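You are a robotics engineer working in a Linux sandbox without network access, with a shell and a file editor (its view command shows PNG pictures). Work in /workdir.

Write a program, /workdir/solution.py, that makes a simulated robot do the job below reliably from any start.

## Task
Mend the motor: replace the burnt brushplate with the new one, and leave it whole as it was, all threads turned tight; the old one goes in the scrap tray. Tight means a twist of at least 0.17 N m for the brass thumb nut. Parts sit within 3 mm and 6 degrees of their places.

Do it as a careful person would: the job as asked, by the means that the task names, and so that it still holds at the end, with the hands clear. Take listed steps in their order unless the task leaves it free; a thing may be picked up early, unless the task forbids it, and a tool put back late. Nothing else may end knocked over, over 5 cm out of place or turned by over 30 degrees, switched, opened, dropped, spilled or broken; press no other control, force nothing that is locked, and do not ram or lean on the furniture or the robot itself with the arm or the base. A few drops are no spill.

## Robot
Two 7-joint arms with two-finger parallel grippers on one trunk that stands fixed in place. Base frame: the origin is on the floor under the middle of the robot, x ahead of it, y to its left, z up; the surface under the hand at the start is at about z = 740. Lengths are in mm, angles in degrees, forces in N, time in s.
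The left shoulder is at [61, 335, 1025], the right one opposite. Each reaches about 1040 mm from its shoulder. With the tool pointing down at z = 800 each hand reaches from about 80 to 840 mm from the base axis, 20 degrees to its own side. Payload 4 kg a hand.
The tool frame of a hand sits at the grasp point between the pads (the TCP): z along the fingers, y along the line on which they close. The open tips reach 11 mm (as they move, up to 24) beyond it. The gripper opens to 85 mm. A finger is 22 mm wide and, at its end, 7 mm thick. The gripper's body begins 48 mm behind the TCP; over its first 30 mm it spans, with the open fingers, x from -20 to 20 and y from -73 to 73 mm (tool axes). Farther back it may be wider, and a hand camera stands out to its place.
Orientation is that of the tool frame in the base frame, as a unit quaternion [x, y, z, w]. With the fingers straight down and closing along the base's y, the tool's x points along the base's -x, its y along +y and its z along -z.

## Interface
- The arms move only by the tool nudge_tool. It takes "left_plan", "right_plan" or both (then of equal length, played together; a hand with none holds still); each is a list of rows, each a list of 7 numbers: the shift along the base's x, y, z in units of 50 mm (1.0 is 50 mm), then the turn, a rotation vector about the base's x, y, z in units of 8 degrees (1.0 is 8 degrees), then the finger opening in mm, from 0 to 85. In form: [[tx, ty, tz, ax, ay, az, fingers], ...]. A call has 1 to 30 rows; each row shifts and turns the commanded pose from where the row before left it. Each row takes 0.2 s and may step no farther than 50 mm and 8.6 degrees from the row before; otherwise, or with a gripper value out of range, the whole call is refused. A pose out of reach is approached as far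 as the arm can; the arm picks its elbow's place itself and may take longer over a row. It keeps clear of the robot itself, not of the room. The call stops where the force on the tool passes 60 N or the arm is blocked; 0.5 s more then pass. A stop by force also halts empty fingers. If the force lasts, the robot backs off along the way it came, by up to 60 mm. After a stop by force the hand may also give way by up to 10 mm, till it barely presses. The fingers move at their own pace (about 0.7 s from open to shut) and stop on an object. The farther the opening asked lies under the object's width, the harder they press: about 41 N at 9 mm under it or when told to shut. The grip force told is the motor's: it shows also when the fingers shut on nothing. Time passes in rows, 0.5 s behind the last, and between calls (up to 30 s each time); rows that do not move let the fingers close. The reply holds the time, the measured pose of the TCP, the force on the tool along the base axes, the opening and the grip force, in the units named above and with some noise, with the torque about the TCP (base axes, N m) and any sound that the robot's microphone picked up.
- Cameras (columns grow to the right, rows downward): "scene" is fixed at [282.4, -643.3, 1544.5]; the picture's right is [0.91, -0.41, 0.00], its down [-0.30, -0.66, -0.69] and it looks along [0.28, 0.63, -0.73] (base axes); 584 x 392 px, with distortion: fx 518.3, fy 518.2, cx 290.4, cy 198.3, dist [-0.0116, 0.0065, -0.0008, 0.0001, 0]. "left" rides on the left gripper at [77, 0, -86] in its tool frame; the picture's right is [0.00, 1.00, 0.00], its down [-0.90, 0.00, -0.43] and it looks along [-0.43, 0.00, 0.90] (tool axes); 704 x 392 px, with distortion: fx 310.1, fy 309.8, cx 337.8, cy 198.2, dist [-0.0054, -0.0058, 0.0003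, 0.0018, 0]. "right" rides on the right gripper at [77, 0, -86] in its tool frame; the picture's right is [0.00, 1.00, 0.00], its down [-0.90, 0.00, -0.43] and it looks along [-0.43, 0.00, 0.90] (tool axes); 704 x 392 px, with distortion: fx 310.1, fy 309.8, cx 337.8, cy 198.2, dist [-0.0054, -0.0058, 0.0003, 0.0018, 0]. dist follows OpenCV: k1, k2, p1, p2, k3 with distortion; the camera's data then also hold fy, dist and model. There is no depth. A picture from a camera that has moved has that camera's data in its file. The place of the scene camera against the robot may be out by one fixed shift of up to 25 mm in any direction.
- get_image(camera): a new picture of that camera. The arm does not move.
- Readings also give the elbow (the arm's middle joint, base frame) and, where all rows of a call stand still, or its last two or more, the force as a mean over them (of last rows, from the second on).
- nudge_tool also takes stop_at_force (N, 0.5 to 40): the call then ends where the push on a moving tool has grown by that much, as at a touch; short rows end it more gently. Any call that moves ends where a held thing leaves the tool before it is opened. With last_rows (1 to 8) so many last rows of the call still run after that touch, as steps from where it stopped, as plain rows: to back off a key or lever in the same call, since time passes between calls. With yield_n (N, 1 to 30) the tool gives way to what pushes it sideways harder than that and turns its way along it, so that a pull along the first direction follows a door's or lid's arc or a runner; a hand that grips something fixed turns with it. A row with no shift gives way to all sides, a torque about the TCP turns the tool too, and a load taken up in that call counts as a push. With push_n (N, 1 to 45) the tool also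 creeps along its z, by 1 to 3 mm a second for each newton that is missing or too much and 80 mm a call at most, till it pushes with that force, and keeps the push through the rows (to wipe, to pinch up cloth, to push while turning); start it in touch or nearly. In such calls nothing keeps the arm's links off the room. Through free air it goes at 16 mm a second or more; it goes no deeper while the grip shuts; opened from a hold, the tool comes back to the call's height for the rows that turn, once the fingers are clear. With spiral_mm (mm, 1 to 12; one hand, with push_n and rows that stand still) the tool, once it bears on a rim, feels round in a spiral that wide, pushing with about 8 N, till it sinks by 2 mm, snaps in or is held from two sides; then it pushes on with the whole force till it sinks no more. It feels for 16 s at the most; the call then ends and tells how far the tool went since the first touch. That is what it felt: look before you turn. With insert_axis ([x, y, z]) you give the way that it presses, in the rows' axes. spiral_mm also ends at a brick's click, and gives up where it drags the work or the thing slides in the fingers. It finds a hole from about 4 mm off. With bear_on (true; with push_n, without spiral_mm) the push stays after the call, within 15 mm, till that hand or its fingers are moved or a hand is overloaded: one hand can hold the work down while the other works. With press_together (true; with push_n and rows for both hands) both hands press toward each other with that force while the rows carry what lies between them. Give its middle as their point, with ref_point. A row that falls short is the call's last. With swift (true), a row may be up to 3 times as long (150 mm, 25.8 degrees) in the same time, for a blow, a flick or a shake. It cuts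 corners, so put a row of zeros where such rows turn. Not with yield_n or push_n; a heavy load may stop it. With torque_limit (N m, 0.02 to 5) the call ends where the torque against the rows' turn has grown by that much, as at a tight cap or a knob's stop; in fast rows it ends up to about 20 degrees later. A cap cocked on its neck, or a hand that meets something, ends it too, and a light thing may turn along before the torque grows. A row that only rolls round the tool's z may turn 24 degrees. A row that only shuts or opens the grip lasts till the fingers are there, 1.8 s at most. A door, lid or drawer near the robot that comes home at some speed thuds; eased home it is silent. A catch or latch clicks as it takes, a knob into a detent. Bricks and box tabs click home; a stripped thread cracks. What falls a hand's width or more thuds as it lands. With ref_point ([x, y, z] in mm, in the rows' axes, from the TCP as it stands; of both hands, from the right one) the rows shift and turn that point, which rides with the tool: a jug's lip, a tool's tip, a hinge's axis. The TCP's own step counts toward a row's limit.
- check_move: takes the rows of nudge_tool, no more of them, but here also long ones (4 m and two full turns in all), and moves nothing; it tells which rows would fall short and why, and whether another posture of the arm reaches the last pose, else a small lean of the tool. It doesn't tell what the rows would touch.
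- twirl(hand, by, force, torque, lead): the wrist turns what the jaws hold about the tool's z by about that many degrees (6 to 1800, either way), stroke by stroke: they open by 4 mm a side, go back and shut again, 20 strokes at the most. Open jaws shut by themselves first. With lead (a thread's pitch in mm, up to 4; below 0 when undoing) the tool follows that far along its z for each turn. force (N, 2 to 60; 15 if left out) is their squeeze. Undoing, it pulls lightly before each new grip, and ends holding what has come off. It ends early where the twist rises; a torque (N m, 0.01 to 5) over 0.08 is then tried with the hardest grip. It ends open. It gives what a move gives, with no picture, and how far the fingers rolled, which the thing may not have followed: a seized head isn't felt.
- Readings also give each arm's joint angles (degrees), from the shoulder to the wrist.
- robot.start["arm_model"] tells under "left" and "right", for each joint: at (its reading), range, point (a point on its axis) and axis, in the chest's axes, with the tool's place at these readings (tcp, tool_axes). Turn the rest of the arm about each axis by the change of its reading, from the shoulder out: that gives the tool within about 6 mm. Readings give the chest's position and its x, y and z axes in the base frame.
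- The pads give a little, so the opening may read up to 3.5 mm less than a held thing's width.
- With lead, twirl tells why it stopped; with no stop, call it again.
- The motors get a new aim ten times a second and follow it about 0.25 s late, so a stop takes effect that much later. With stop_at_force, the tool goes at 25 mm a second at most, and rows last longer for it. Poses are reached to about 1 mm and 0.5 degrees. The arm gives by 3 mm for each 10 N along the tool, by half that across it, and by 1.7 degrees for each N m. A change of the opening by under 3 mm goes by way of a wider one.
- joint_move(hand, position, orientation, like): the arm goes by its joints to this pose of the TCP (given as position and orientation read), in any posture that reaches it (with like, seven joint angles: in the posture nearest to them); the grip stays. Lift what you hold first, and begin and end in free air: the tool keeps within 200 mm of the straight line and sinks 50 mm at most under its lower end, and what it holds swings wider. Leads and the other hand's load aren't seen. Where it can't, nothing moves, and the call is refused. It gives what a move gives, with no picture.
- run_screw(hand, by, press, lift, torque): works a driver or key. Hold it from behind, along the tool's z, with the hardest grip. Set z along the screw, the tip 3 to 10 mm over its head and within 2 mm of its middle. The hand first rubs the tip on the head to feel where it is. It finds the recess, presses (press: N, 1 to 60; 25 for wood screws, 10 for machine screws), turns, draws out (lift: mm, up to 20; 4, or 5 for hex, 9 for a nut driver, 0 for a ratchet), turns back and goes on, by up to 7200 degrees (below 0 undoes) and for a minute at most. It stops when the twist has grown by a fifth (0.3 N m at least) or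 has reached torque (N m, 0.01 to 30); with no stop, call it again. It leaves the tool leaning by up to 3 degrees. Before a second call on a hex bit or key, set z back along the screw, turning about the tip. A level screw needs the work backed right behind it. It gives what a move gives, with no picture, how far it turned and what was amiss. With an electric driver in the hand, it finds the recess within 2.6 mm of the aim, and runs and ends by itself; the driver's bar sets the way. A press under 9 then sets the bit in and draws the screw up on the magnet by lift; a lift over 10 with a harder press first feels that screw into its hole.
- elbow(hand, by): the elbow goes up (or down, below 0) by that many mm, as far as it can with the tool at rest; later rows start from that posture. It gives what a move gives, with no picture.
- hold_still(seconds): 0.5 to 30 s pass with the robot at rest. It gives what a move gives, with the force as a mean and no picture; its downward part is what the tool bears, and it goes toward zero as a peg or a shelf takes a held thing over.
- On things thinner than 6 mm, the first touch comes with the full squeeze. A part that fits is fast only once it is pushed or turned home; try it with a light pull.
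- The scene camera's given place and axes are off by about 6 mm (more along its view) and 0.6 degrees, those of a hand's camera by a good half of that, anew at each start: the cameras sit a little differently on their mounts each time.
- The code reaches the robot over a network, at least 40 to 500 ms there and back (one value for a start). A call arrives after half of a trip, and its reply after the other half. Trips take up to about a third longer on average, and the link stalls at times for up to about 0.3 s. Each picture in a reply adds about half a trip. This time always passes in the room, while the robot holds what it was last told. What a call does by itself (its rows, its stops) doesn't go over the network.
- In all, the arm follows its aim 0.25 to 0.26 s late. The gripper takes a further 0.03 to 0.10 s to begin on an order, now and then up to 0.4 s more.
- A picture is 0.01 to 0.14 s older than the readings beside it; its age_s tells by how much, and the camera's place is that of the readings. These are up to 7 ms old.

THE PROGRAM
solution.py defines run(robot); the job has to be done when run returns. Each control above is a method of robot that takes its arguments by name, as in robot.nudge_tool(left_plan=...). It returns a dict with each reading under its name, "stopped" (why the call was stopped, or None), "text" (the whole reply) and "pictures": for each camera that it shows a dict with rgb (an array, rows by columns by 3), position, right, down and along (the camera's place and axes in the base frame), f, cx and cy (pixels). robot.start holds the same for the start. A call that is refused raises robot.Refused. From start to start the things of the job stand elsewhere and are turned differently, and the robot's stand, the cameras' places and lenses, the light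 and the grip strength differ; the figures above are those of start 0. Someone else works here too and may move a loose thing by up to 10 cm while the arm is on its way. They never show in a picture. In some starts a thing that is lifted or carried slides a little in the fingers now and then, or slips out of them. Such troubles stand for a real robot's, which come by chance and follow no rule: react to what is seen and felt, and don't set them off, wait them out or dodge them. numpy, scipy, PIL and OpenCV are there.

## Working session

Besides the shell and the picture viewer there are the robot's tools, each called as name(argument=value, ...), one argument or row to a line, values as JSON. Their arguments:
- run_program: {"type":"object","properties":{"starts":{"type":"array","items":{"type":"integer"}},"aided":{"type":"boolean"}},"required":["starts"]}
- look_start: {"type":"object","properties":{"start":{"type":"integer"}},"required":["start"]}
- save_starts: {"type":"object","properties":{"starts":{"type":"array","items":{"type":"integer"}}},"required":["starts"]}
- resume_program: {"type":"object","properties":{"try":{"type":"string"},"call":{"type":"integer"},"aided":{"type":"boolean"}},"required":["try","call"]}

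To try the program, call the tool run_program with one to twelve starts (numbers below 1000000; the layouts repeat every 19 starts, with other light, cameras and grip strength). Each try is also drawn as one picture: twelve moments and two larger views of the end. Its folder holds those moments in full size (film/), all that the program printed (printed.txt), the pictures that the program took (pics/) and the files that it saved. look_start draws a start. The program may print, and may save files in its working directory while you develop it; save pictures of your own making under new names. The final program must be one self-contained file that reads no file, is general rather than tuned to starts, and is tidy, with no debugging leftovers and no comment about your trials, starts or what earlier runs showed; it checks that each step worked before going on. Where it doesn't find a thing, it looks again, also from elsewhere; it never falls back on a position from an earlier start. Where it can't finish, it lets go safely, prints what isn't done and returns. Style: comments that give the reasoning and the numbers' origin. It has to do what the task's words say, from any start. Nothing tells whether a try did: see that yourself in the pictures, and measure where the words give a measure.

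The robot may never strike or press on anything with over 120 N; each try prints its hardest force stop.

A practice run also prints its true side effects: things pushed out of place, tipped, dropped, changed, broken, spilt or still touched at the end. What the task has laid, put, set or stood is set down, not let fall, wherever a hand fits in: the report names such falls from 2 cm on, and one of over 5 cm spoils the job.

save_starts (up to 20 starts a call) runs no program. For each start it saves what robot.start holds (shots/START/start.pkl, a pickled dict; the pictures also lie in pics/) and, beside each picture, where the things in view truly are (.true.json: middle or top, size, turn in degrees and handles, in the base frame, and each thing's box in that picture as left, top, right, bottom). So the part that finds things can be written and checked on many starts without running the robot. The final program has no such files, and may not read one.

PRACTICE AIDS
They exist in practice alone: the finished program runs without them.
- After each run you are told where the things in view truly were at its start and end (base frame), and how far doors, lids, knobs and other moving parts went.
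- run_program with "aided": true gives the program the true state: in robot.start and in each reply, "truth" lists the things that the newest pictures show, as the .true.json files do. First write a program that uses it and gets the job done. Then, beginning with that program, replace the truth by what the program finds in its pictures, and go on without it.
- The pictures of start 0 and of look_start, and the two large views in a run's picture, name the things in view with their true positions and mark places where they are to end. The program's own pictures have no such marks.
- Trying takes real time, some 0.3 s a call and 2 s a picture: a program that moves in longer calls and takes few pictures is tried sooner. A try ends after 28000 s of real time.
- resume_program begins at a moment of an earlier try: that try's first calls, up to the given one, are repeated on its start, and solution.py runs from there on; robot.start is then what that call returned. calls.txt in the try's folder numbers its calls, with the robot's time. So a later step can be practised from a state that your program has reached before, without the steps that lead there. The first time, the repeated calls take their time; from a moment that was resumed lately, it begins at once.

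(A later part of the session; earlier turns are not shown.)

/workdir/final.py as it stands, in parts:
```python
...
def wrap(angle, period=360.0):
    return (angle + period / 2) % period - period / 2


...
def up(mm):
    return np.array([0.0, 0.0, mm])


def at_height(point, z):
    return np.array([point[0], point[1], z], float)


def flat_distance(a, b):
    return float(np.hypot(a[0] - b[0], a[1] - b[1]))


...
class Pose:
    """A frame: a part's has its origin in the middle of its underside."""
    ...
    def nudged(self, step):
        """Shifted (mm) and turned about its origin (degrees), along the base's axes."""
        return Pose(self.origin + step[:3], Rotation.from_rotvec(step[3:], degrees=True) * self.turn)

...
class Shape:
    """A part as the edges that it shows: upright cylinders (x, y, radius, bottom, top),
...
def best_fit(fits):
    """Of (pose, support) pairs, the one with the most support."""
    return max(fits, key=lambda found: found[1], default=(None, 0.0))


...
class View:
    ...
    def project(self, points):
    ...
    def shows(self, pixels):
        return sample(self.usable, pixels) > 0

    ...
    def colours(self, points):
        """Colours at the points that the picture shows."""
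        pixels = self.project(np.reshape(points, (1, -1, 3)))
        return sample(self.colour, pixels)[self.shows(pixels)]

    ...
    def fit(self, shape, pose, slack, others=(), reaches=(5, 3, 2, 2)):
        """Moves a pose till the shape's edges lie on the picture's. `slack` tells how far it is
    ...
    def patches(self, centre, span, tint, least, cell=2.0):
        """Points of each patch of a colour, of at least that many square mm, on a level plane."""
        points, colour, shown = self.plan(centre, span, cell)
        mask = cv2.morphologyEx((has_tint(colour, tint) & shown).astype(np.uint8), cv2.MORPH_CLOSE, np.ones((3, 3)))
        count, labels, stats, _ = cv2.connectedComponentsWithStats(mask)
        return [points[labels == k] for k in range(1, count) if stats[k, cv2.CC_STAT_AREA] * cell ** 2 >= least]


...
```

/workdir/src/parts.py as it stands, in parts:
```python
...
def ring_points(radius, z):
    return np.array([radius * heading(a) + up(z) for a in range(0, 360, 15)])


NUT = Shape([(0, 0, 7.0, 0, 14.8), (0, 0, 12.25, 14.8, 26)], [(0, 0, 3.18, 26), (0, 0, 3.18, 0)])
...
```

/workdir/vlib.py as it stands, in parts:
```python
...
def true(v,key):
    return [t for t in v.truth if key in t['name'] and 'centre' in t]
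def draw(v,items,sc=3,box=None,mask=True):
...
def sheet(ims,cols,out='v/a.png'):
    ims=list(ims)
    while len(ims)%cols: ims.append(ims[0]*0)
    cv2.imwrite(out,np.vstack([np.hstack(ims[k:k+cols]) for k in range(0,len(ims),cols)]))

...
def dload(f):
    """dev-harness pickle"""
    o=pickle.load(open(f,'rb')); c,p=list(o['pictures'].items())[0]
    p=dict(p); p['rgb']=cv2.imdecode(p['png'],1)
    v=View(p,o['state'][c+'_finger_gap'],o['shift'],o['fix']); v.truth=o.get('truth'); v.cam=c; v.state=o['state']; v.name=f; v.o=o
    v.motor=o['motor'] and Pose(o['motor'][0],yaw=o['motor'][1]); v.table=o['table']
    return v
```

```bash
cd /workdir && cat > t19.py <<'EOF'
from vlib import *
fs=['017_start20/p240_measure_hold','017_start23/p051_measure_hold','017_start30/p090_measure_hold','017_start26/p270_measure_hold','017_start22/p294_sight','017_start22/p298_lookouts','017_start22/p301_sight','017_start22/p313_measure_hold']
ims=[]
for f in fs:
    v=dload('runs/'+f+'.pkl'); t=min(true(v,'nut'),key=lambda t:np.linalg.norm(v.tool.origin-t['centre'])-1000*(t['tilt']>90))
    P=Pose(np.array(t['centre'])-up(13))
    if t['tilt']>90: P=Pose(np.array(t['centre'])+up(13),Rotation.from_euler('y',180,degrees=True))
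    po,s=v.fit(NUT,P,[3,3,0,0,0,0]); print(f,round(s,2),po.origin-P.origin)
    ims.append(draw(v,[(NUT,po)],sc=4,box=400))
sheet(ims,4)
EOF
python3 t19.py
```

```text
017_start20/p240_measure_hold 0.77 [0.35 0.51 0.  ]
017_start23/p051_measure_hold 0.77 [0.12 0.34 0.  ]
017_start30/p090_measure_hold 0.71 [-0.29  0.39  0.  ]
017_start26/p270_measure_hold 0.86 [-0.31 -0.    0.  ]
017_start22/p294_sight 0.78 [-0.59  0.3   0.  ]
017_start22/p298_lookouts 0.8 [-0.43  0.37  0.  ]
017_start22/p301_sight 0.79 [-0.35  0.08  0.  ]
017_start22/p313_measure_hold 0.31 [-0.48  0.24  0.  ]
```

View /workdir/v/a.png

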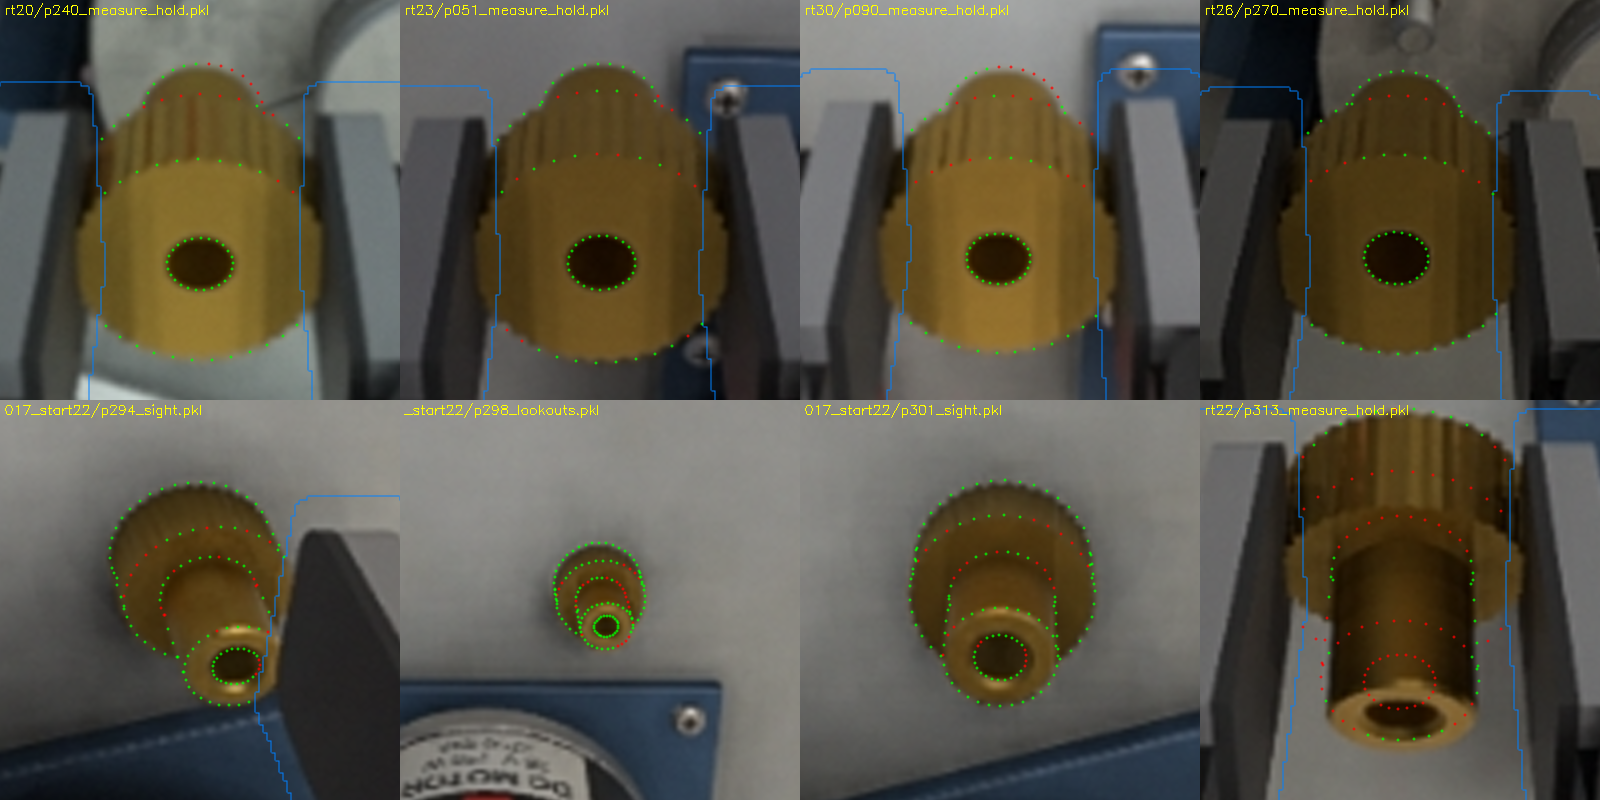

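```bash
cd /workdir && cat > t20.py <<'EOF'
from vlib import *
import glob
# colours of the red block and faces over all pictures
R={'new':[],'burnt':[]}
for f in sorted(glob.glob('runs/017*/p*.pkl')+glob.glob('runs/014*/p*.pkl')):
    if not any(k in f for k in ('sight','park','scrap','install','calib','hold')): continue
    v=dload(f)
    if not v.o['fix'].any(): continue
    for k in R:
        for t in true(v,k):
            P=Pose(np.array(t['centre'])-up(7.5),yaw=t['yaw']+90)
            if flat_distance(P.origin,v.tool.origin)>30 or any(abs(c['centre'][2]-831)<3 for c in true(v,'cover')) or any(abs(c['centre'][2]-835)<3 for c in true(v,'disc')): continue
            c=v.colours(P(ring_points(2.5,12)-[36,0,0])); o=v.colours(P(ring_points(2.5,3)+[36,0,0]))
            if len(c)>12 and len(o)>12:
                m=np.median(c,0); n=np.median(o,0); R[k].append([m[0]/m[1],m[2]/m[1],m.mean(),n[0]/n[1],n[2]/n[1],n.mean()])
for k in R: print(k,len(R[k])); print(np.percentile(R[k],[0,2,10,50,90,98,100],axis=0))
EOF
python3 t20.py
cat > t21.py <<'EOF'
from vlib import *
import glob
V=[]
for f in sorted(glob.glob('runs/017*/p*hold.pkl')):
    v=dload(f); h=[p for p in v.o['parts'] if p[2] is not None and 'nut' in p[0]]
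    if not h: continue
    t=min(true(v,'nut'),key=lambda t:np.linalg.norm(v.tool.origin-t['centre']))
    if t['tilt']<10: V.append((v,Pose(h[0][2][0],Rotation.from_quat(h[0][2][1])),t))
for name,sh in [('old',NUT)]+[(f'r{r} z{z} R{R} h{h}',Shape([(0,0,r,z,h),(0,0,R,h,26)],[(0,0,3.18,26),(0,0,3.18,0)])) for r,z,R,h in ((7,.8,12.25,14.8),(7,1.2,12.25,14.8),(7,1.6,12.25,14.8),(7,1.2,12.25,15.2),(7,1.2,12.1,15),(7,1.2,12.4,15))]:
    E=[]
    for v,held,t in V:
        g=v.tool*held
        l,s=v.fit(sh,g,[2,2,0,0,0,0]); p,s2=best_fit(v.fit(sh,g.nudged([*v.tool.turn.apply([x,0,z]),0,0,0]),[3,3,3,3,3,0],reaches=(7,5,3,2,2)) for x,z in ((0,0),(0,5)))
        e=lambda p:v.tool.turn.inv().apply(p(up(13))-t['centre'])
        E.append([*e(l),s,*e(p),s2,s2-s,p.origin[2]-l.origin[2]])
    E=np.array(E); print(name,len(E),'\n',E.mean(0),'\n',E.std(0),'max gain',E[:,8].max().round(2))
EOF
python3 t21.py
```

```text
new 56
[[2.35 0.86 0.44 1.6  0.52 0.37]
 [2.5  0.88 0.48 1.62 0.53 0.42]
 [2.67 0.89 0.52 1.63 0.54 0.45]
 [3.36 0.95 0.65 1.68 0.57 0.52]
 [3.95 0.99 0.74 1.71 0.61 0.65]
 [4.18 1.   0.81 1.72 0.63 0.67]
 [4.22 1.01 0.85 1.75 0.64 0.69]]
burnt 67
[[2.08 0.9  0.35 1.06 0.94 0.17]
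 [2.09 0.92 0.36 1.06 0.95 0.17]
 [2.24 0.93 0.38 1.07 0.96 0.19]
 [2.52 0.96 0.44 1.08 0.98 0.3 ]
 [2.91 0.99 0.48 1.11 1.   0.35]
 [3.02 1.   0.49 1.12 1.01 0.37]
 [3.31 1.   0.49 1.15 1.01 0.38]]
old 43 
 [-0.14  0.06  0.1   0.83 -1.1   0.04  1.26  0.85  0.02 -1.16] 
 [0.38 0.34 0.45 0.05 0.36 0.33 0.36 0.03 0.04 0.42] max gain 0.15
r7 z0.8 R12.25 h14.8 43 
 [-0.09  0.06  0.1   0.85 -0.53  0.04  0.72  0.85  0.   -0.62] 
 [0.37 0.33 0.45 0.03 0.36 0.33 0.34 0.03 0.01 0.38] max gain 0.02
r7 z1.2 R12.25 h14.8 43 
 [-0.05  0.06  0.1   0.85 -0.25  0.05  0.47  0.85  0.   -0.37] 
 [0.38 0.33 0.45 0.03 0.38 0.33 0.4  0.03 0.01 0.35] max gain 0.04
r7 z1.6 R12.25 h14.8 43 
 [-0.03  0.06  0.1   0.85  0.08  0.05  0.14  0.85  0.01 -0.04] 
 [0.38 0.33 0.45 0.04 0.36 0.33 0.35 0.03 0.02 0.34] max gain 0.1
r7 z1.2 R12.25 h15.2 43 
 [-0.04  0.06  0.1   0.85 -0.11  0.05  0.3   0.85  0.   -0.2 ] 
 [0.37 0.34 0.45 0.03 0.35 0.33 0.31 0.03 0.01 0.38] max gain 0.03
r7 z1.2 R12.1 h15 43 
 [-0.04  0.06  0.1   0.85  0.25  0.05 -0.27  0.85  0.    0.37] 
 [0.38 0.33 0.45 0.03 0.34 0.33 0.36 0.03 0.01 0.39] max gain 0.04
r7 z1.2 R12.4 h15 43 
 [-0.05  0.06  0.1   0.84 -0.59  0.04  1.    0.85  0.01 -0.9 ] 
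 [0.38 0.34 0.45 0.04 0.35 0.33 0.34 0.04 0.02 0.36] max gain 0.09
```

```bash
cd /workdir && cat > t22.py <<'EOF'
from vlib import *
import glob
rows=[]
for f in sorted(glob.glob('runs/017*/p*.pkl')):
    v=dload(f); t=true(v,'tray')
    if not t: continue
    c=np.array(t[0]['centre'])
    for patch in v.patches(at_height(c,756),200,'red',5000):
        centre,sides,turn=cv2.minAreaRect(patch[:,:2].astype(np.float32))
        box=Pose([*centre,756],yaw=turn)(np.array([[x,y,0] for x in np.linspace(-1,1,9)*(sides[0]/2+4) for y in np.linspace(-1,1,9)*(sides[1]/2+4)]))
        shown=v.shows(v.project(box)[None]).mean()
        fill=len(patch)*4/(sides[0]*sides[1])
        if min(sides)>130 and max(sides)<162: rows.append((np.hypot(*(centre-c[:2])),f[5:],np.round(centre-c[:2]),np.round(sides),round(wrap(turn-t[0]['yaw'],90)),round(shown,2),round(fill,2),round(flat_distance(v.eye,c))))
rows.sort(key=lambda r:-r[0]); print(len(rows))
for r in rows[:25]+rows[::20]: print(*r[1:])
EOF
python3 t22.py
```

```text
158
017_start23/p013_measure_motor.pkl [-3. 31.] [133. 160.] 20 0.69 0.7 339
017_start27/p009_measure_motor.pkl [ 5. 18.] [134. 142.] 0 0.79 0.83 340
017_start21/p013_measure_motor.pkl [-3. 17.] [134. 142.] -1 0.89 0.98 315
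017_start20/p227_install.pkl [-1. 13.] [134. 142.] 0 0.89 0.69 307
017_start24/p226_install.pkl [-8.  6.] [151. 143.] -1 0.65 0.42 339
017_start20/p006_measure_motor.pkl [ 3. -9.] [154. 142.] 0 0.91 0.96 229
017_start21/p209_calibrate_on.pkl [ 9. -3.] [155. 158.] 1 0.88 0.95 221
017_start21/p242_calibrate_on.pkl [ 9. -3.] [155. 158.] 1 0.86 0.94 222
017_start21/p231_calibrate_on.pkl [ 9. -3.] [156. 157.] 0 0.88 0.95 221
017_start21/p176_calibrate_on.pkl [ 8. -3.] [155. 157.] 0 0.89 0.96 221
017_start21/p220_calibrate_on.pkl [ 8. -3.] [155. 157.] 0 0.88 0.96 222
017_start21/p187_calibrate_on.pkl [ 8. -3.] [155. 157.] 0 0.88 0.96 221
017_start21/p198_calibrate_on.pkl [ 8. -3.] [155. 157.] 0 0.88 0.95 221
017_start21/p165_calibrate_on.pkl [ 8. -3.] [155. 157.] 0 0.88 0.96 220
017_start25/p302_lookouts.pkl [3. 7.] [140. 143.] -1 0.77 0.52 298
017_start20/p010_measure_motor.pkl [-6.  5.] [138. 144.] 0 0.89 0.96 302
017_start21/p007_measure_motor.pkl [1. 7.] [138. 142.] -1 0.72 0.77 247
017_start30/p215_install.pkl [7. 1.] [133. 159.] 0 0.86 0.64 248
017_start25/p006_measure_motor.pkl [-6.  3.] [143. 144.] -1 0.75 0.81 262
017_start20/p012_measure_motor.pkl [-6.  2.] [144. 152.] 0 0.91 0.95 246
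017_start27/p011_measure_motor.pkl [4. 5.] [156. 141.] 0 0.75 0.76 279
017_start28/p011_measure_motor.pkl [-2. -6.] [156. 146.] 0 0.93 0.94 212
017_start24/p009_measure_motor.pkl [-6.  0.] [152. 154.] -1 0.67 0.68 340
017_start25/p012_measure_motor.pkl [ 6. -2.] [158. 144.] 0 0.75 0.76 280
017_start28/p007_measure_motor.pkl [ 3. -5.] [153. 149.] 0 0.85 0.91 213
017_start23/p013_measure_motor.pkl [-3. 31.] [133. 160.] 20 0.69 0.7 339
017_start27/p011_measure_motor.pkl [4. 5.] [156. 141.] 0 0.75 0.76 279
017_start20/p003_find_motor.pkl [-1. -4.] [152. 142.] 0 1.0 0.99 297
017_start29/p402_yaw.pkl [-1. -3.] [145. 161.] 0 0.85 0.63 245
017_start28/p171_calibrate_on.pkl [ 3. -0.] [146. 155.] 0 0.9 0.94 205
017_start31/p186_install.pkl [-2. -1.] [157. 145.] -1 0.74 0.53 215
017_start29/p157_lookouts.pkl [ 1. -2.] [145. 148.] -1 0.89 0.89 227
017_start30/p404_yaw.pkl [ 1. -0.] [144. 161.] 0 0.75 0.54 263
```

```bash
cd /workdir && ls && cat build.sh && wc -l src/*.py && cat src/head.py src/arm.py
```

```text
__pycache__
body.py
build.sh
final.py
fixes.pkl
lg.sh
lib0.py
mont.py
ortho0.py
pics
runs
shots
solution.py
src
src_014
start0
t1.py
t10.py
t11.py
t12.py
t13.py
t14.py
t15.py
t16.py
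t17.py
t18.py
t19.py
t2.py
t20.py
t21.py
t22.py
t3.py
t4.py
t5.py
t6.py
t7.py
t8.py
t9.py
v
vlib.py
#!/bin/bash
cd /workdir
cat src/head.py src/arm.py <(echo; echo) src/vision.py <(echo; echo) src/parts.py <(echo; echo) src/job.py > final.py
if [ "$1" = final ]; then cp final.py solution.py; else cat final.py src/dev.py $1 > solution.py; fi
python3 -m py_compile solution.py && wc -l solution.py
  243 src/arm.py
   30 src/collect.py
   88 src/dev.py
   24 src/exp1.py
   19 src/exp2.py
   21 src/head.py
  714 src/job.py
  143 src/parts.py
  247 src/vision.py
 1529 total
"""Replaces the burnt brushplate of a motor that stands on the bench.

From the top the motor holds two brass thumb nuts, the cover, an insulating disc and the
brushplate, all threaded over two studs and the shaft. One arm takes them off and sets them
on the table, lays the burnt plate in the scrap tray and builds the motor up again round the
new one. The other arm only carries what lies out of the first one's reach.

The holes leave about a millimetre of play, less than a hand camera is off on its mount. So
the camera is first calibrated on the nuts, and each part is measured again in the fingers
before it goes down. Parts are found by fitting edge models of them to the pictures.

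Lengths are in mm, angles in degrees, forces in N; places are in the base frame.
"""
import re

import cv2
import numpy as np
from scipy.optimize import least_squares
from scipy.spatial.transform import Rotation


# --------------------------------------------------------------------------- arms

class Trouble(Exception):
    """A step did not work; the message says what was seen or felt."""


def wrap(angle, period=360.0):
    return (angle + period / 2) % period - period / 2


def heading(degrees):
    return np.array([np.cos(np.radians(degrees)), np.sin(np.radians(degrees)), 0.0])


def bearing(vector):
    return np.degrees(np.arctan2(vector[1], vector[0]))


def up(mm):
    return np.array([0.0, 0.0, mm])


def at_height(point, z):
    return np.array([point[0], point[1], z], float)


def flat_distance(a, b):
    return float(np.hypot(a[0] - b[0], a[1] - b[1]))


FINGERS_DOWN = Rotation.from_quat([0, 1, 0, 0])


def attitude(yaw, pitch=0.0, roll=0.0):
    """Tool orientation. At yaw 0 the camera is on the robot's side of the hand;
    a positive pitch leans the fingertips away from the camera."""
    return Rotation.from_euler('ZYX', [yaw, -pitch, roll], degrees=True) * FINGERS_DOWN


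def angles_of(orientation):
    return (orientation * FINGERS_DOWN.inv()).as_euler('ZYX', degrees=True) * [1, -1, 1]


def angles_near(orientation, yaw):
    """The same with the yaw counted on through whole turns, to lie near the given one."""
    angles = angles_of(orientation)
    angles[0] = yaw + wrap(angles[0] - yaw)
    return angles


def tip_reach(opening):
    """How far the fingertips stand out beyond the TCP (felt on a flat surface)."""
    return float(np.interp(opening, [12, 25, 31, 50, 68, 85], [24.3, 23.8, 23.1, 20.9, 16.7, 10.6]))


class Arm:
    """One arm, steered by absolute poses. Rows count from the commanded pose, which each move
    misses by a new small error. Correcting a single miss would only carry it into the next
    move, so the commanded pose is tracked here and drawn towards the readings by degrees."""

    WRIST = 309.5       # wrist centre behind the TCP (arm model)
    SPAN = 728.0        # shoulder to wrist centre: 735 at full stretch, less a margin
    FAST_MISS, SLOW_MISS = 1.4, 0.4     # scatter of the readings after a free and a feeling move

    def __init__(self, robot, name):
        self.robot, self.name = robot, name
        self.side = 1 if name == 'left' else -1
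        self.shoulder = np.array([60.0, 335.0 * self.side, 1025.0])
        self.reply = robot.start
        self.opening = 85.0
        self.aim, self.doubt = self.position, self.FAST_MISS ** 2
        # The last joint tells how far the wrist is wound.
        wound = bearing(self.aim - self.shoulder) + self.side * (180 - self.read('joint angles')[6])
        self.angles = angles_near(self.orientation, wound)
        self.shifts, self.mount_fix, self.calibrated = [], np.zeros(6), False
        self.load = None        # the part between the fingers

    def read(self, key):
        return np.array(self.reply[f'{self.name}_{key}'], float)

    @property
    def position(self):
        return self.read('position')

    @property
    def orientation(self):
        return Rotation.from_quat(self.read('orientation'))

    @property
    def gap(self):
        return float(self.read('finger_gap'))

    @property
    def yaw(self):
        return self.angles[0]

    def carried(self, part):
        """The pose of the held part."""
        return Pose(self.position, self.orientation) * part.held

    def spare_reach(self, point, yaw=0.0, pitch=0.0):
        wrist = point - self.WRIST * attitude(yaw, pitch).apply([0, 0, 1])
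        return self.SPAN - np.linalg.norm(wrist - self.shoulder)

    def within_reach(self, point):
        """The point, drawn in towards the shoulder as far as an upright hand needs it."""
        rise = point[2] + self.WRIST - self.shoulder[2]
        most = np.sqrt(self.SPAN ** 2 - rise ** 2)
        out = np.array(point, float) - at_height(self.shoulder, point[2])
        return point - out * max(0.0, 1 - most / np.linalg.norm(out))

    def yaw_range(self, point):
        """Yaws that keep the last joint inside its +-175 degrees. It reads about 170 when the
        hand's yaw equals the arm's bearing, and the elbow gives way near either end."""
        ends = bearing(point - self.shoulder) + self.side * np.array([6.0, 328.0])
        return ends.min(), ends.max()

    def unwound(self, yaw, point):
        """The same heading as a yaw inside the wrist's range, or None."""
        low, high = self.yaw_range(point)
        yaw = low + (yaw - low) % 360
        return yaw if yaw <= high else None

    def easy_yaw(self, point):
        """The yaw nearest to 'camera towards the robot' that the wrist allows."""
        return float(np.clip(0.0, *self.yaw_range(point)))

    def adopt_reading(self):
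        self.aim, self.angles, self.doubt = self.position, angles_near(self.orientation, self.yaw), 1.0

    def track(self, scatter):
        """A Kalman step; `doubt` is the variance of the tracked pose, and grows with each move."""
        self.doubt += 0.15 ** 2
        gain = self.doubt / (self.doubt + scatter ** 2)
        self.aim, self.doubt = self.aim + gain * (self.position - self.aim), self.doubt * (1 - gain)

    def plan(self, poses):
        """The rows that go through these (position, angles, opening) poses."""
        rows = []
        for (p0, a0, _), (p1, a1, opening) in zip([(self.aim, self.angles, None)] + poses, poses):
            turn = (attitude(*a1) * attitude(*a0).inv()).as_rotvec(degrees=True)
            rows.append([float(x) for x in (*np.round((p1 - p0) / 50, 9), *np.round(turn / 8, 9), opening)])
        return {self.name + '_plan': rows}

    def play(self, poses, **options):
        """Goes through the poses, one a row. Returns why it stopped early, or None."""
        for first in range(0, len(poses), 30):
            batch = poses[first:first + 30]
            path = [(self.aim, self.angles, self.opening)] + batch
            self.reply = self.robot.nudge_tool(**self.plan(batch), **options)
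            stopped = self.reply['stopped']
            row = re.search(r'row (\d+)', stopped or '')
            last = min(int(row.group(1)), len(batch)) if row else len(batch)
            self.aim, self.angles, self.opening = path[last]
            if not stopped:
                continue
            # The reply tells where the commanded pose is left: on the row's line, or at the reading.
            step = self.aim - path[last - 1][0]
            if "row's line" in stopped and step.any():
                self.aim = self.aim + step * ((self.position - self.aim) @ step) / (step @ step)
            else:
                self.adopt_reading()
            return stopped.split(';')[0]
        return None

    def line(self, to=None, yaw=None, pitch=0.0, roll=0.0, opening=None, step=45.0):
        """Poses of a straight move; without a yaw the orientation stays."""
        to = self.aim if to is None else np.array(to, float)
        angles = self.angles if yaw is None else np.array([yaw, pitch, roll], float)
        count = int(np.ceil(max(1.0, np.linalg.norm(to - self.aim) / step,
                                np.abs(angles - self.angles).sum() / 8.4)))
        return [(self.aim + (to - self.aim) * k, self.angles + (angles - self.angles) * k,
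                 self.opening if opening is None else opening) for k in np.arange(1, count + 1) / count]

    def can_go(self, *pose):
        return 'fall short' not in self.robot.check_move(**self.plan(self.line(*pose)))['text']

    def go(self, to=None, yaw=None, pitch=0.0, roll=0.0, opening=None, step=45.0):
        """A move through free air, checked against the readings."""
        poses = self.line(to, yaw, pitch, roll, opening, step)
        goal, angles, opening = poses[-1]
        for _ in range(3):
            stopped = self.play(poses + poses[-1:])
            if stopped:
                raise Trouble(f'{self.name} arm {stopped}')
            askew = np.degrees((self.orientation * attitude(*angles).inv()).magnitude())
            if np.linalg.norm(self.position - goal) < 5 * self.FAST_MISS and askew < 2:
                self.track(self.FAST_MISS)
                return
            self.rest(2)
            self.adopt_reading()
            poses = self.line(goal, *angles, opening, step)
        raise Trouble(f'{self.name} arm does not reach {np.round(goal)}')

    def rest(self, rows=2, opening=None):
        """Stands still; the reply's force is then a mean."""
        self.play([(self.aim, self.angles, self.opening if opening is None else opening)] * rows)

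    def feel(self, to, force, step=2.0):
        """A slow straight move that ends at a touch. Tells whether there was one."""
        stopped = self.play(self.line(to, step=step), stop_at_force=force)
        if stopped and 'force' not in stopped:
            raise Trouble(f'{self.name} arm {stopped}')
        if np.linalg.norm(self.read('wrist_force')) < 2.5:      # more would bend the arm
            self.track(self.SLOW_MISS)
        return bool(stopped)

    def twirl(self, by, torque):
        """Turns a nut with the hardest grip, and ends open. Tells whether the torque was reached."""
        self.reply = self.robot.twirl(hand=self.name, by=by, force=40, torque=torque, lead=float(np.sign(by)) * PITCH)
        self.adopt_reading()
        self.opening = self.gap
        return 'rose to the torque' in self.reply['text']

    def view(self, picture):
        """A picture of this hand's camera, in the frame of the arm's readings. The camera's
        given place differs from these by a fixed shift, which each picture measures anew."""
        self.shifts.append(self.position - tool_by_camera(picture).origin)
        return View(picture, self.gap, np.mean(self.shifts, axis=0), self.mount_fix)

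    def look(self):
        return self.view(self.robot.get_image(camera=self.name)['pictures'][self.name])

    def calibrate(self, views, sightings, marks, pose):
        """Fits the camera's mount to the pixels at which the same marks, of a part at a known
        height, were seen with the hand at several yaws. Returns the part's pose."""
        shift = np.mean(self.shifts, axis=0)
        views = [View(view.source, None, shift) for view in views]
        # The mount is good to about 3 mm and 0.4 degrees, a mark to about 0.2 pixels.
        prior = 0.2 / np.array([3, 3, 4, 0.4, 0.4, 0.4])

        def misfit(x):
            place = pose.nudged([x[6], x[7], 0, 0, 0, x[8]])
            for view in views:
                view.correct(x[:6])
            gaps = [view.project(place(marks)) - pixels for view, pixels in zip(views, sightings)]
            return np.concatenate([x[:6] * prior, np.ravel(gaps)])

        best = least_squares(misfit, least_squares(misfit, np.zeros(9)).x, loss='soft_l1', f_scale=0.5)
        if np.percentile(np.abs(best.fun[6:]), 80) > 1.0:
            raise Trouble(f'the pictures of the {self.name} camera disagree')
        self.mount_fix, self.calibrated = best.x[:6], True
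        return pose.nudged([best.x[6], best.x[7], 0, 0, 0, best.x[8]])
```

```bash
cd /workdir && cat src/vision.py
```

```text
# ------------------------------------------------------------------------- vision

class Pose:
    """A frame: a part's has its origin in the middle of its underside."""

    def __init__(self, origin, turn=None, yaw=0.0):
        self.origin = np.array(origin, float)
        self.turn = Rotation.from_euler('z', yaw, degrees=True) if turn is None else turn

    def __call__(self, points):
        return self.turn.apply(points) + self.origin

    def __mul__(self, other):
        return Pose(self(other.origin), self.turn * other.turn)

    def inverse(self):
        return Pose(-self.turn.inv().apply(self.origin), self.turn.inv())

    def nudged(self, step):
        """Shifted (mm) and turned about its origin (degrees), along the base's axes."""
        return Pose(self.origin + step[:3], Rotation.from_rotvec(step[3:], degrees=True) * self.turn)

    @property
    def axis(self):
        return self.turn.apply([0, 0, 1])

    @property
    def tilt(self):
        return float(np.degrees(np.arccos(np.clip(self.axis[2], -1, 1))))

    @property
    def yaw(self):
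        return float(bearing(self.turn.apply([1, 0, 0])))


class Shape:
    """A part as the edges that it shows: upright cylinders (x, y, radius, bottom, top),
    which also hide what is behind them, holes (x, y, radius, z) and straight lines."""

    def __init__(self, drums, holes=(), lines=()):
        self.drums, self.holes, self.lines = list(drums), list(holes), list(lines)
        self.radius = max(np.hypot(x, y) + r for x, y, r, _, _ in self.drums)
        self.height = max([drum[4] for drum in self.drums] + [end[2] for line in self.lines for end in line])

    def edges(self, eye):
        """Points and directions of the edges that an eye (in the part's frame) can see."""
        points, directions = [], []
        circles = self.holes + [(x, y, r, z) for x, y, r, *ends in self.drums for z in ends]
        for x, y, r, z in circles:
            a = np.linspace(0, 2 * np.pi, int(20 + 1.6 * r), endpoint=False)
            points.append(np.column_stack([x + r * np.cos(a), y + r * np.sin(a), z + 0 * a]))
            directions.append(np.column_stack([-np.sin(a), np.cos(a), 0 * a]))
        lines = list(self.lines)
        for x, y, r, bottom, top in self.drums:
            aside = np.degrees(np.arccos(min(1.0, r / flat_distance(eye, (x, y)))))
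            for sign in (-1, 1):
                limb = r * heading(bearing(eye - [x, y, 0]) + sign * aside) + [x, y, 0]
                lines.append((limb + up(bottom), limb + up(top)))
        for a, b in np.array(lines, float):
            count = int(np.linalg.norm(b - a) / 2.5)
            points.append(a + np.outer((np.arange(count) + 0.5) / max(count, 1), b - a))
            directions.append(np.tile((b - a) / np.linalg.norm(b - a), (count, 1)))
        points, directions = np.vstack(points), np.vstack(directions)
        seen = ~self.hides(points, eye)
        return points[seen], directions[seen]

    def hides(self, points, eye, margin=-0.3):
        """Which points have one of the cylinders between them and the eye."""
        hidden = np.zeros(len(points), bool)
        ray = eye - points
        rise = np.where(np.abs(ray[:, 2]) < 1e-6, 1e-6, ray[:, 2])
        for x, y, r, bottom, top in self.drums:
            ends = np.sort([(z - points[:, 2]) / rise for z in (bottom - margin, top + margin)], axis=0)
            first, last = np.clip(ends, 0, 1)
            out = points[:, :2] - [x, y]
            nearest = np.clip(-(out * ray[:, :2]).sum(1) / (ray[:, :2] ** 2).sum(1), first, last)
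            hidden |= (last > first) & (np.hypot(*(out + nearest[:, None] * ray[:, :2]).T) < r + margin)
        return hidden


def best_fit(fits):
    """Of (pose, support) pairs, the one with the most support."""
    return max(fits, key=lambda found: found[1], default=(None, 0.0))


def sample(image, pixels):
    pixels = pixels.astype(np.float32)
    return cv2.remap(image, pixels[..., 0], pixels[..., 1], cv2.INTER_LINEAR)


def camera_axes(picture):
    return np.array([picture[key] for key in ('right', 'down', 'along')], float)


def tool_by_camera(picture):
    """The tool frame that a hand camera's given place implies (mount data from the manual)."""
    axes = np.array([[0, -0.903, -0.43], [1, 0, 0], [0, -0.43, 0.903]]) @ camera_axes(picture)
    return Pose(picture['position'] - np.array([77, 0, -86]) @ axes, Rotation.from_matrix(axes.T))


class View:
    """A picture with its camera. For a hand camera, `gap` is the finger opening, `shift` takes
    the given place into the frame of the arm's readings, and `fix` corrects the mount: place
    (mm) and axes (degrees), along the camera's own axes."""

    def __init__(self, picture, gap=None, shift=np.zeros(3), fix=np.zeros(6)):
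        self.source, self.picture = picture, dict(picture, position=picture['position'] + shift)
        self.given = camera_axes(picture)
        self.correct(fix)
        rgb = np.asarray(picture['rgb'], np.float32)
        # The grey table fills most of the upper half: it gives the white balance.
        upper = rgb[:len(rgb) * 3 // 5].reshape(-1, 3)
        upper = upper[upper.sum(1) >= np.percentile(upper.sum(1), 40)]
        self.colour = cv2.GaussianBlur(rgb / np.median(upper, axis=0), (0, 0), 0.7)
        self.slopes = [cv2.Sobel(self.colour, cv2.CV_32F, dx, 1 - dx, scale=1 / 8) for dx in (1, 0)]
        self.usable = np.zeros(rgb.shape[:2], np.uint8)
        self.usable[3:-3, 3:-3] = 1
        if gap is not None:
            self.blank_fingers(gap)

    def correct(self, fix):
        self.eye = self.picture['position'] + fix[:3] @ self.given
        self.axes = Rotation.from_rotvec(fix[3:], degrees=True).as_matrix() @ self.given

    def project(self, points):
        p = self.picture
        q = (points - self.eye) @ self.axes.T
        depth = np.maximum(q[..., 2], 1.0)
        x, y = np.clip(q[..., 0] / depth, -2, 2), np.clip(q[..., 1] / depth, -2, 2)
        k1, k2, p1, p2, k3 = p.get('dist', np.zeros(5))
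        r2 = x * x + y * y
        radial = 1 + r2 * (k1 + r2 * (k2 + r2 * k3))
        u = x * radial + 2 * p1 * x * y + p2 * (r2 + 2 * x * x)
        v = y * radial + 2 * p2 * x * y + p1 * (r2 + 2 * y * y)
        return np.stack([p['f'] * u + p['cx'], p.get('fy', p['f']) * v + p['cy']], axis=-1)

    def blank_fingers(self, gap):
        """Each finger is a pad (22 mm wide, 7 thick) on a linkage that widens upwards."""
        self.tool = tool_by_camera(self.picture)
        tip, inner = tip_reach(gap), gap / 2
        pad = [(x, y, z) for x in (-11.5, 11.5) for y, z in
               ((inner, tip), (inner + 8, tip), (inner, tip - 60), (inner + 16, tip - 20), (inner + 16, tip - 60))]
        link = [(x, y, z) for x in (-16, 16) for y, z in
                ((inner + 3, tip - 38), (inner + 27, tip - 40), (inner + 3, -60), (70, -48), (70, -70))]
        for side in (-1, 1):
            for corners in (pad, link):
                pixels = self.project(self.tool(np.array(corners) * [1, side, 1]))
                hull = cv2.convexHull(np.round(pixels).astype(np.int32))
                cv2.fillConvexPoly(self.usable, hull, 0)
                cv2.polylines(self.usable, [hull], True, 0, 5)

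    def shows(self, pixels):
        return sample(self.usable, pixels) > 0

    def outline(self, shape, pose, others=()):
        """A shape's visible edge points: in its own frame, as pixels, and their normals."""
        points, directions = shape.edges(pose.inverse()(self.eye))
        pixels = self.project(pose(points))
        along = self.project(pose(points + 0.1 * directions)) - pixels
        normals = along[:, ::-1] * [1, -1] / np.maximum(np.hypot(*along.T), 1e-9)[:, None]
        seen = self.shows(pixels[None])[0]
        for other, place in others:
            back = place.inverse()
            seen &= ~other.hides(back(pose(points)), back(self.eye), margin=1.0)
        return points[seen], pixels[seen], normals[seen]

    def colours(self, points):
        """Colours at the points that the picture shows."""
        pixels = self.project(np.reshape(points, (1, -1, 3)))
        return sample(self.colour, pixels)[self.shows(pixels)]

    def plan(self, centre, span, cell=1.0):
        """A square of the level plane through `centre`: its points, their colours, and which show."""
        steps = np.arange(-span, span + cell / 2, cell)
        points = np.stack([*np.meshgrid(steps, steps, indexing='ij'), np.zeros((len(steps),) * 2)], -1) + centre
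        pixels = self.project(points)
        return points, sample(self.colour, pixels), self.shows(pixels)

    def snap(self, pixels, normals, reach):
        """For each point the offset along its normal to the best edge, and its weight."""
        offsets = np.arange(-reach - 1, reach + 1.01, 0.5)
        sx, sy = (sample(slope, pixels[:, None] + offsets[:, None] * normals[:, None]) for slope in self.slopes)
        across = ((sx * normals[:, :1, None] + sy * normals[:, 1:, None]) ** 2).mean(-1)
        square = (across / ((sx * sx + sy * sy).mean(-1) + 1e-12))[:, 1:-1]    # 1 where the edge runs as expected
        before, here, after = np.sqrt([across[:, :-2], across[:, 1:-1], across[:, 2:]])
        merit = np.sqrt(here) * square * ((here >= before) & (here > after)) * np.exp(-(offsets[1:-1] / reach) ** 2)
        best = np.arange(len(pixels)), merit.argmax(1)
        bend = np.minimum(before[best] - 2 * here[best] + after[best], -1e-9)
        offset = offsets[1:-1][best[1]] + np.clip(0.25 * (before[best] - after[best]) / bend, -0.5, 0.5)
        clear = np.clip((here[best] - FAINT) / (CLEAR - FAINT), 0, 1)
        return offset, (merit[best] > 0) * clear * np.clip((square[best] - 0.6) / 0.3, 0, 1)

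    def fit(self, shape, pose, slack, others=(), reaches=(5, 3, 2, 2)):
        """Moves a pose till the shape's edges lie on the picture's. `slack` tells how far it is
        likely to be off: x, y, z in mm, then the turns about them in degrees. Returns the pose
        and the share of edge points that were found within a pixel."""
        slack, step = np.array(slack, float), np.zeros(6)
        for reach in (*reaches, 0):
            now = pose.nudged(step * slack)
            points, pixels, normals = self.outline(shape, now, others)
            if len(points) < 25:
                return now, 0.0
            offset, weight = self.snap(pixels, normals, reach or 2)
            if not reach:
                return now, float(np.mean(np.sqrt(weight) * (np.abs(offset) < 1.0)))
            # Points far from their edge may have caught another one, so they count less.
            weight = np.sqrt(weight / (1 + (offset / (0.3 * reach)) ** 2))
            moved = [self.project(pose.nudged((step + 0.01 * k) * slack)(points)) - pixels for k in np.eye(6)]
            slopes = (np.array(moved) * normals).sum(-1).T * weight[:, None] / 0.01
            step = step + np.linalg.solve(slopes.T @ slopes + np.eye(6), slopes.T @ (offset * weight) - step)

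    def circles(self, centre, span, radius, count=6):
        """Places near `centre` where a level circle of this radius shows best."""
        points, colour, shown = self.plan(centre, span + radius + 3)
        colour = cv2.GaussianBlur(colour, (0, 0), 0.8)
        gx, gy = np.gradient(colour, axis=(0, 1))
        xx, yy, xy = (gx * gx).mean(-1), (gy * gy).mean(-1), (gx * gy).mean(-1)
        scale = cv2.erode(shown.astype(np.uint8), np.ones((5, 5))) / (xx + yy + (2 * FAINT) ** 2)
        x, y = np.mgrid[(slice(-int(radius) - 3, int(radius) + 4),) * 2]
        ring, twice = np.exp(-(np.hypot(x, y) - radius) ** 2 / 1.5), 2 * np.arctan2(y, x)
        score = (cv2.filter2D(((xx - yy) * scale).astype(np.float32), -1, ring * np.cos(twice))
                 + cv2.filter2D((2 * xy * scale).astype(np.float32), -1, ring * np.sin(twice))) / ring.sum()
        peaks = ((score == cv2.dilate(score, np.ones((7, 7)))) & (score > 0.15)
                 & (np.linalg.norm(points - centre, axis=-1) <= span))
        return points[peaks][np.argsort(-score[peaks])[:count]]

    def patches(self, centre, span, tint, least, cell=2.0):
        """Points of each patch of a colour, of at least that many square mm, on a level plane."""
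        points, colour, shown = self.plan(centre, span, cell)
        mask = cv2.morphologyEx((has_tint(colour, tint) & shown).astype(np.uint8), cv2.MORPH_CLOSE, np.ones((3, 3)))
        count, labels, stats, _ = cv2.connectedComponentsWithStats(mask)
        return [points[labels == k] for k in range(1, count) if stats[k, cv2.CC_STAT_AREA] * cell ** 2 >= least]


FAINT, CLEAR = 0.006, 0.035     # colour slopes (table greys a pixel) of its mottling and of a clear edge

# Ranges of red/green, blue/green and brightness, the table being (1, 1, 1).
TINTS = {'red': ((2.1, 99), (0.55, 1.6), (0.15, 9)), 'orange': ((1.42, 2.1), (0, 0.82), (0.2, 9)),
         'brass': ((1.02, 1.47), (0, 0.66), (0.12, 9)), 'blue': ((0, 0.82), (1.14, 9), (0.12, 9)),
         'cream': ((0.95, 1.15), (0.78, 1.02), (0.95, 9)), 'grey': ((0.85, 1.15), (0.86, 1.22), (0.4, 9)),
         'black': ((0.7, 1.5), (0.6, 1.4), (0, 0.48)), 'glare': ((0.8, 1.3), (0, 1.2), (1.15, 9))}


def has_tint(colour, tint):
    green = np.maximum(colour[..., 1], 1e-3)
    measures = colour[..., 0] / green, colour[..., 2] / green, colour.mean(-1)
    return np.all([(low <= m) & (m <= high) for m, (low, high) in zip(measures, TINTS[tint])], axis=0)
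```

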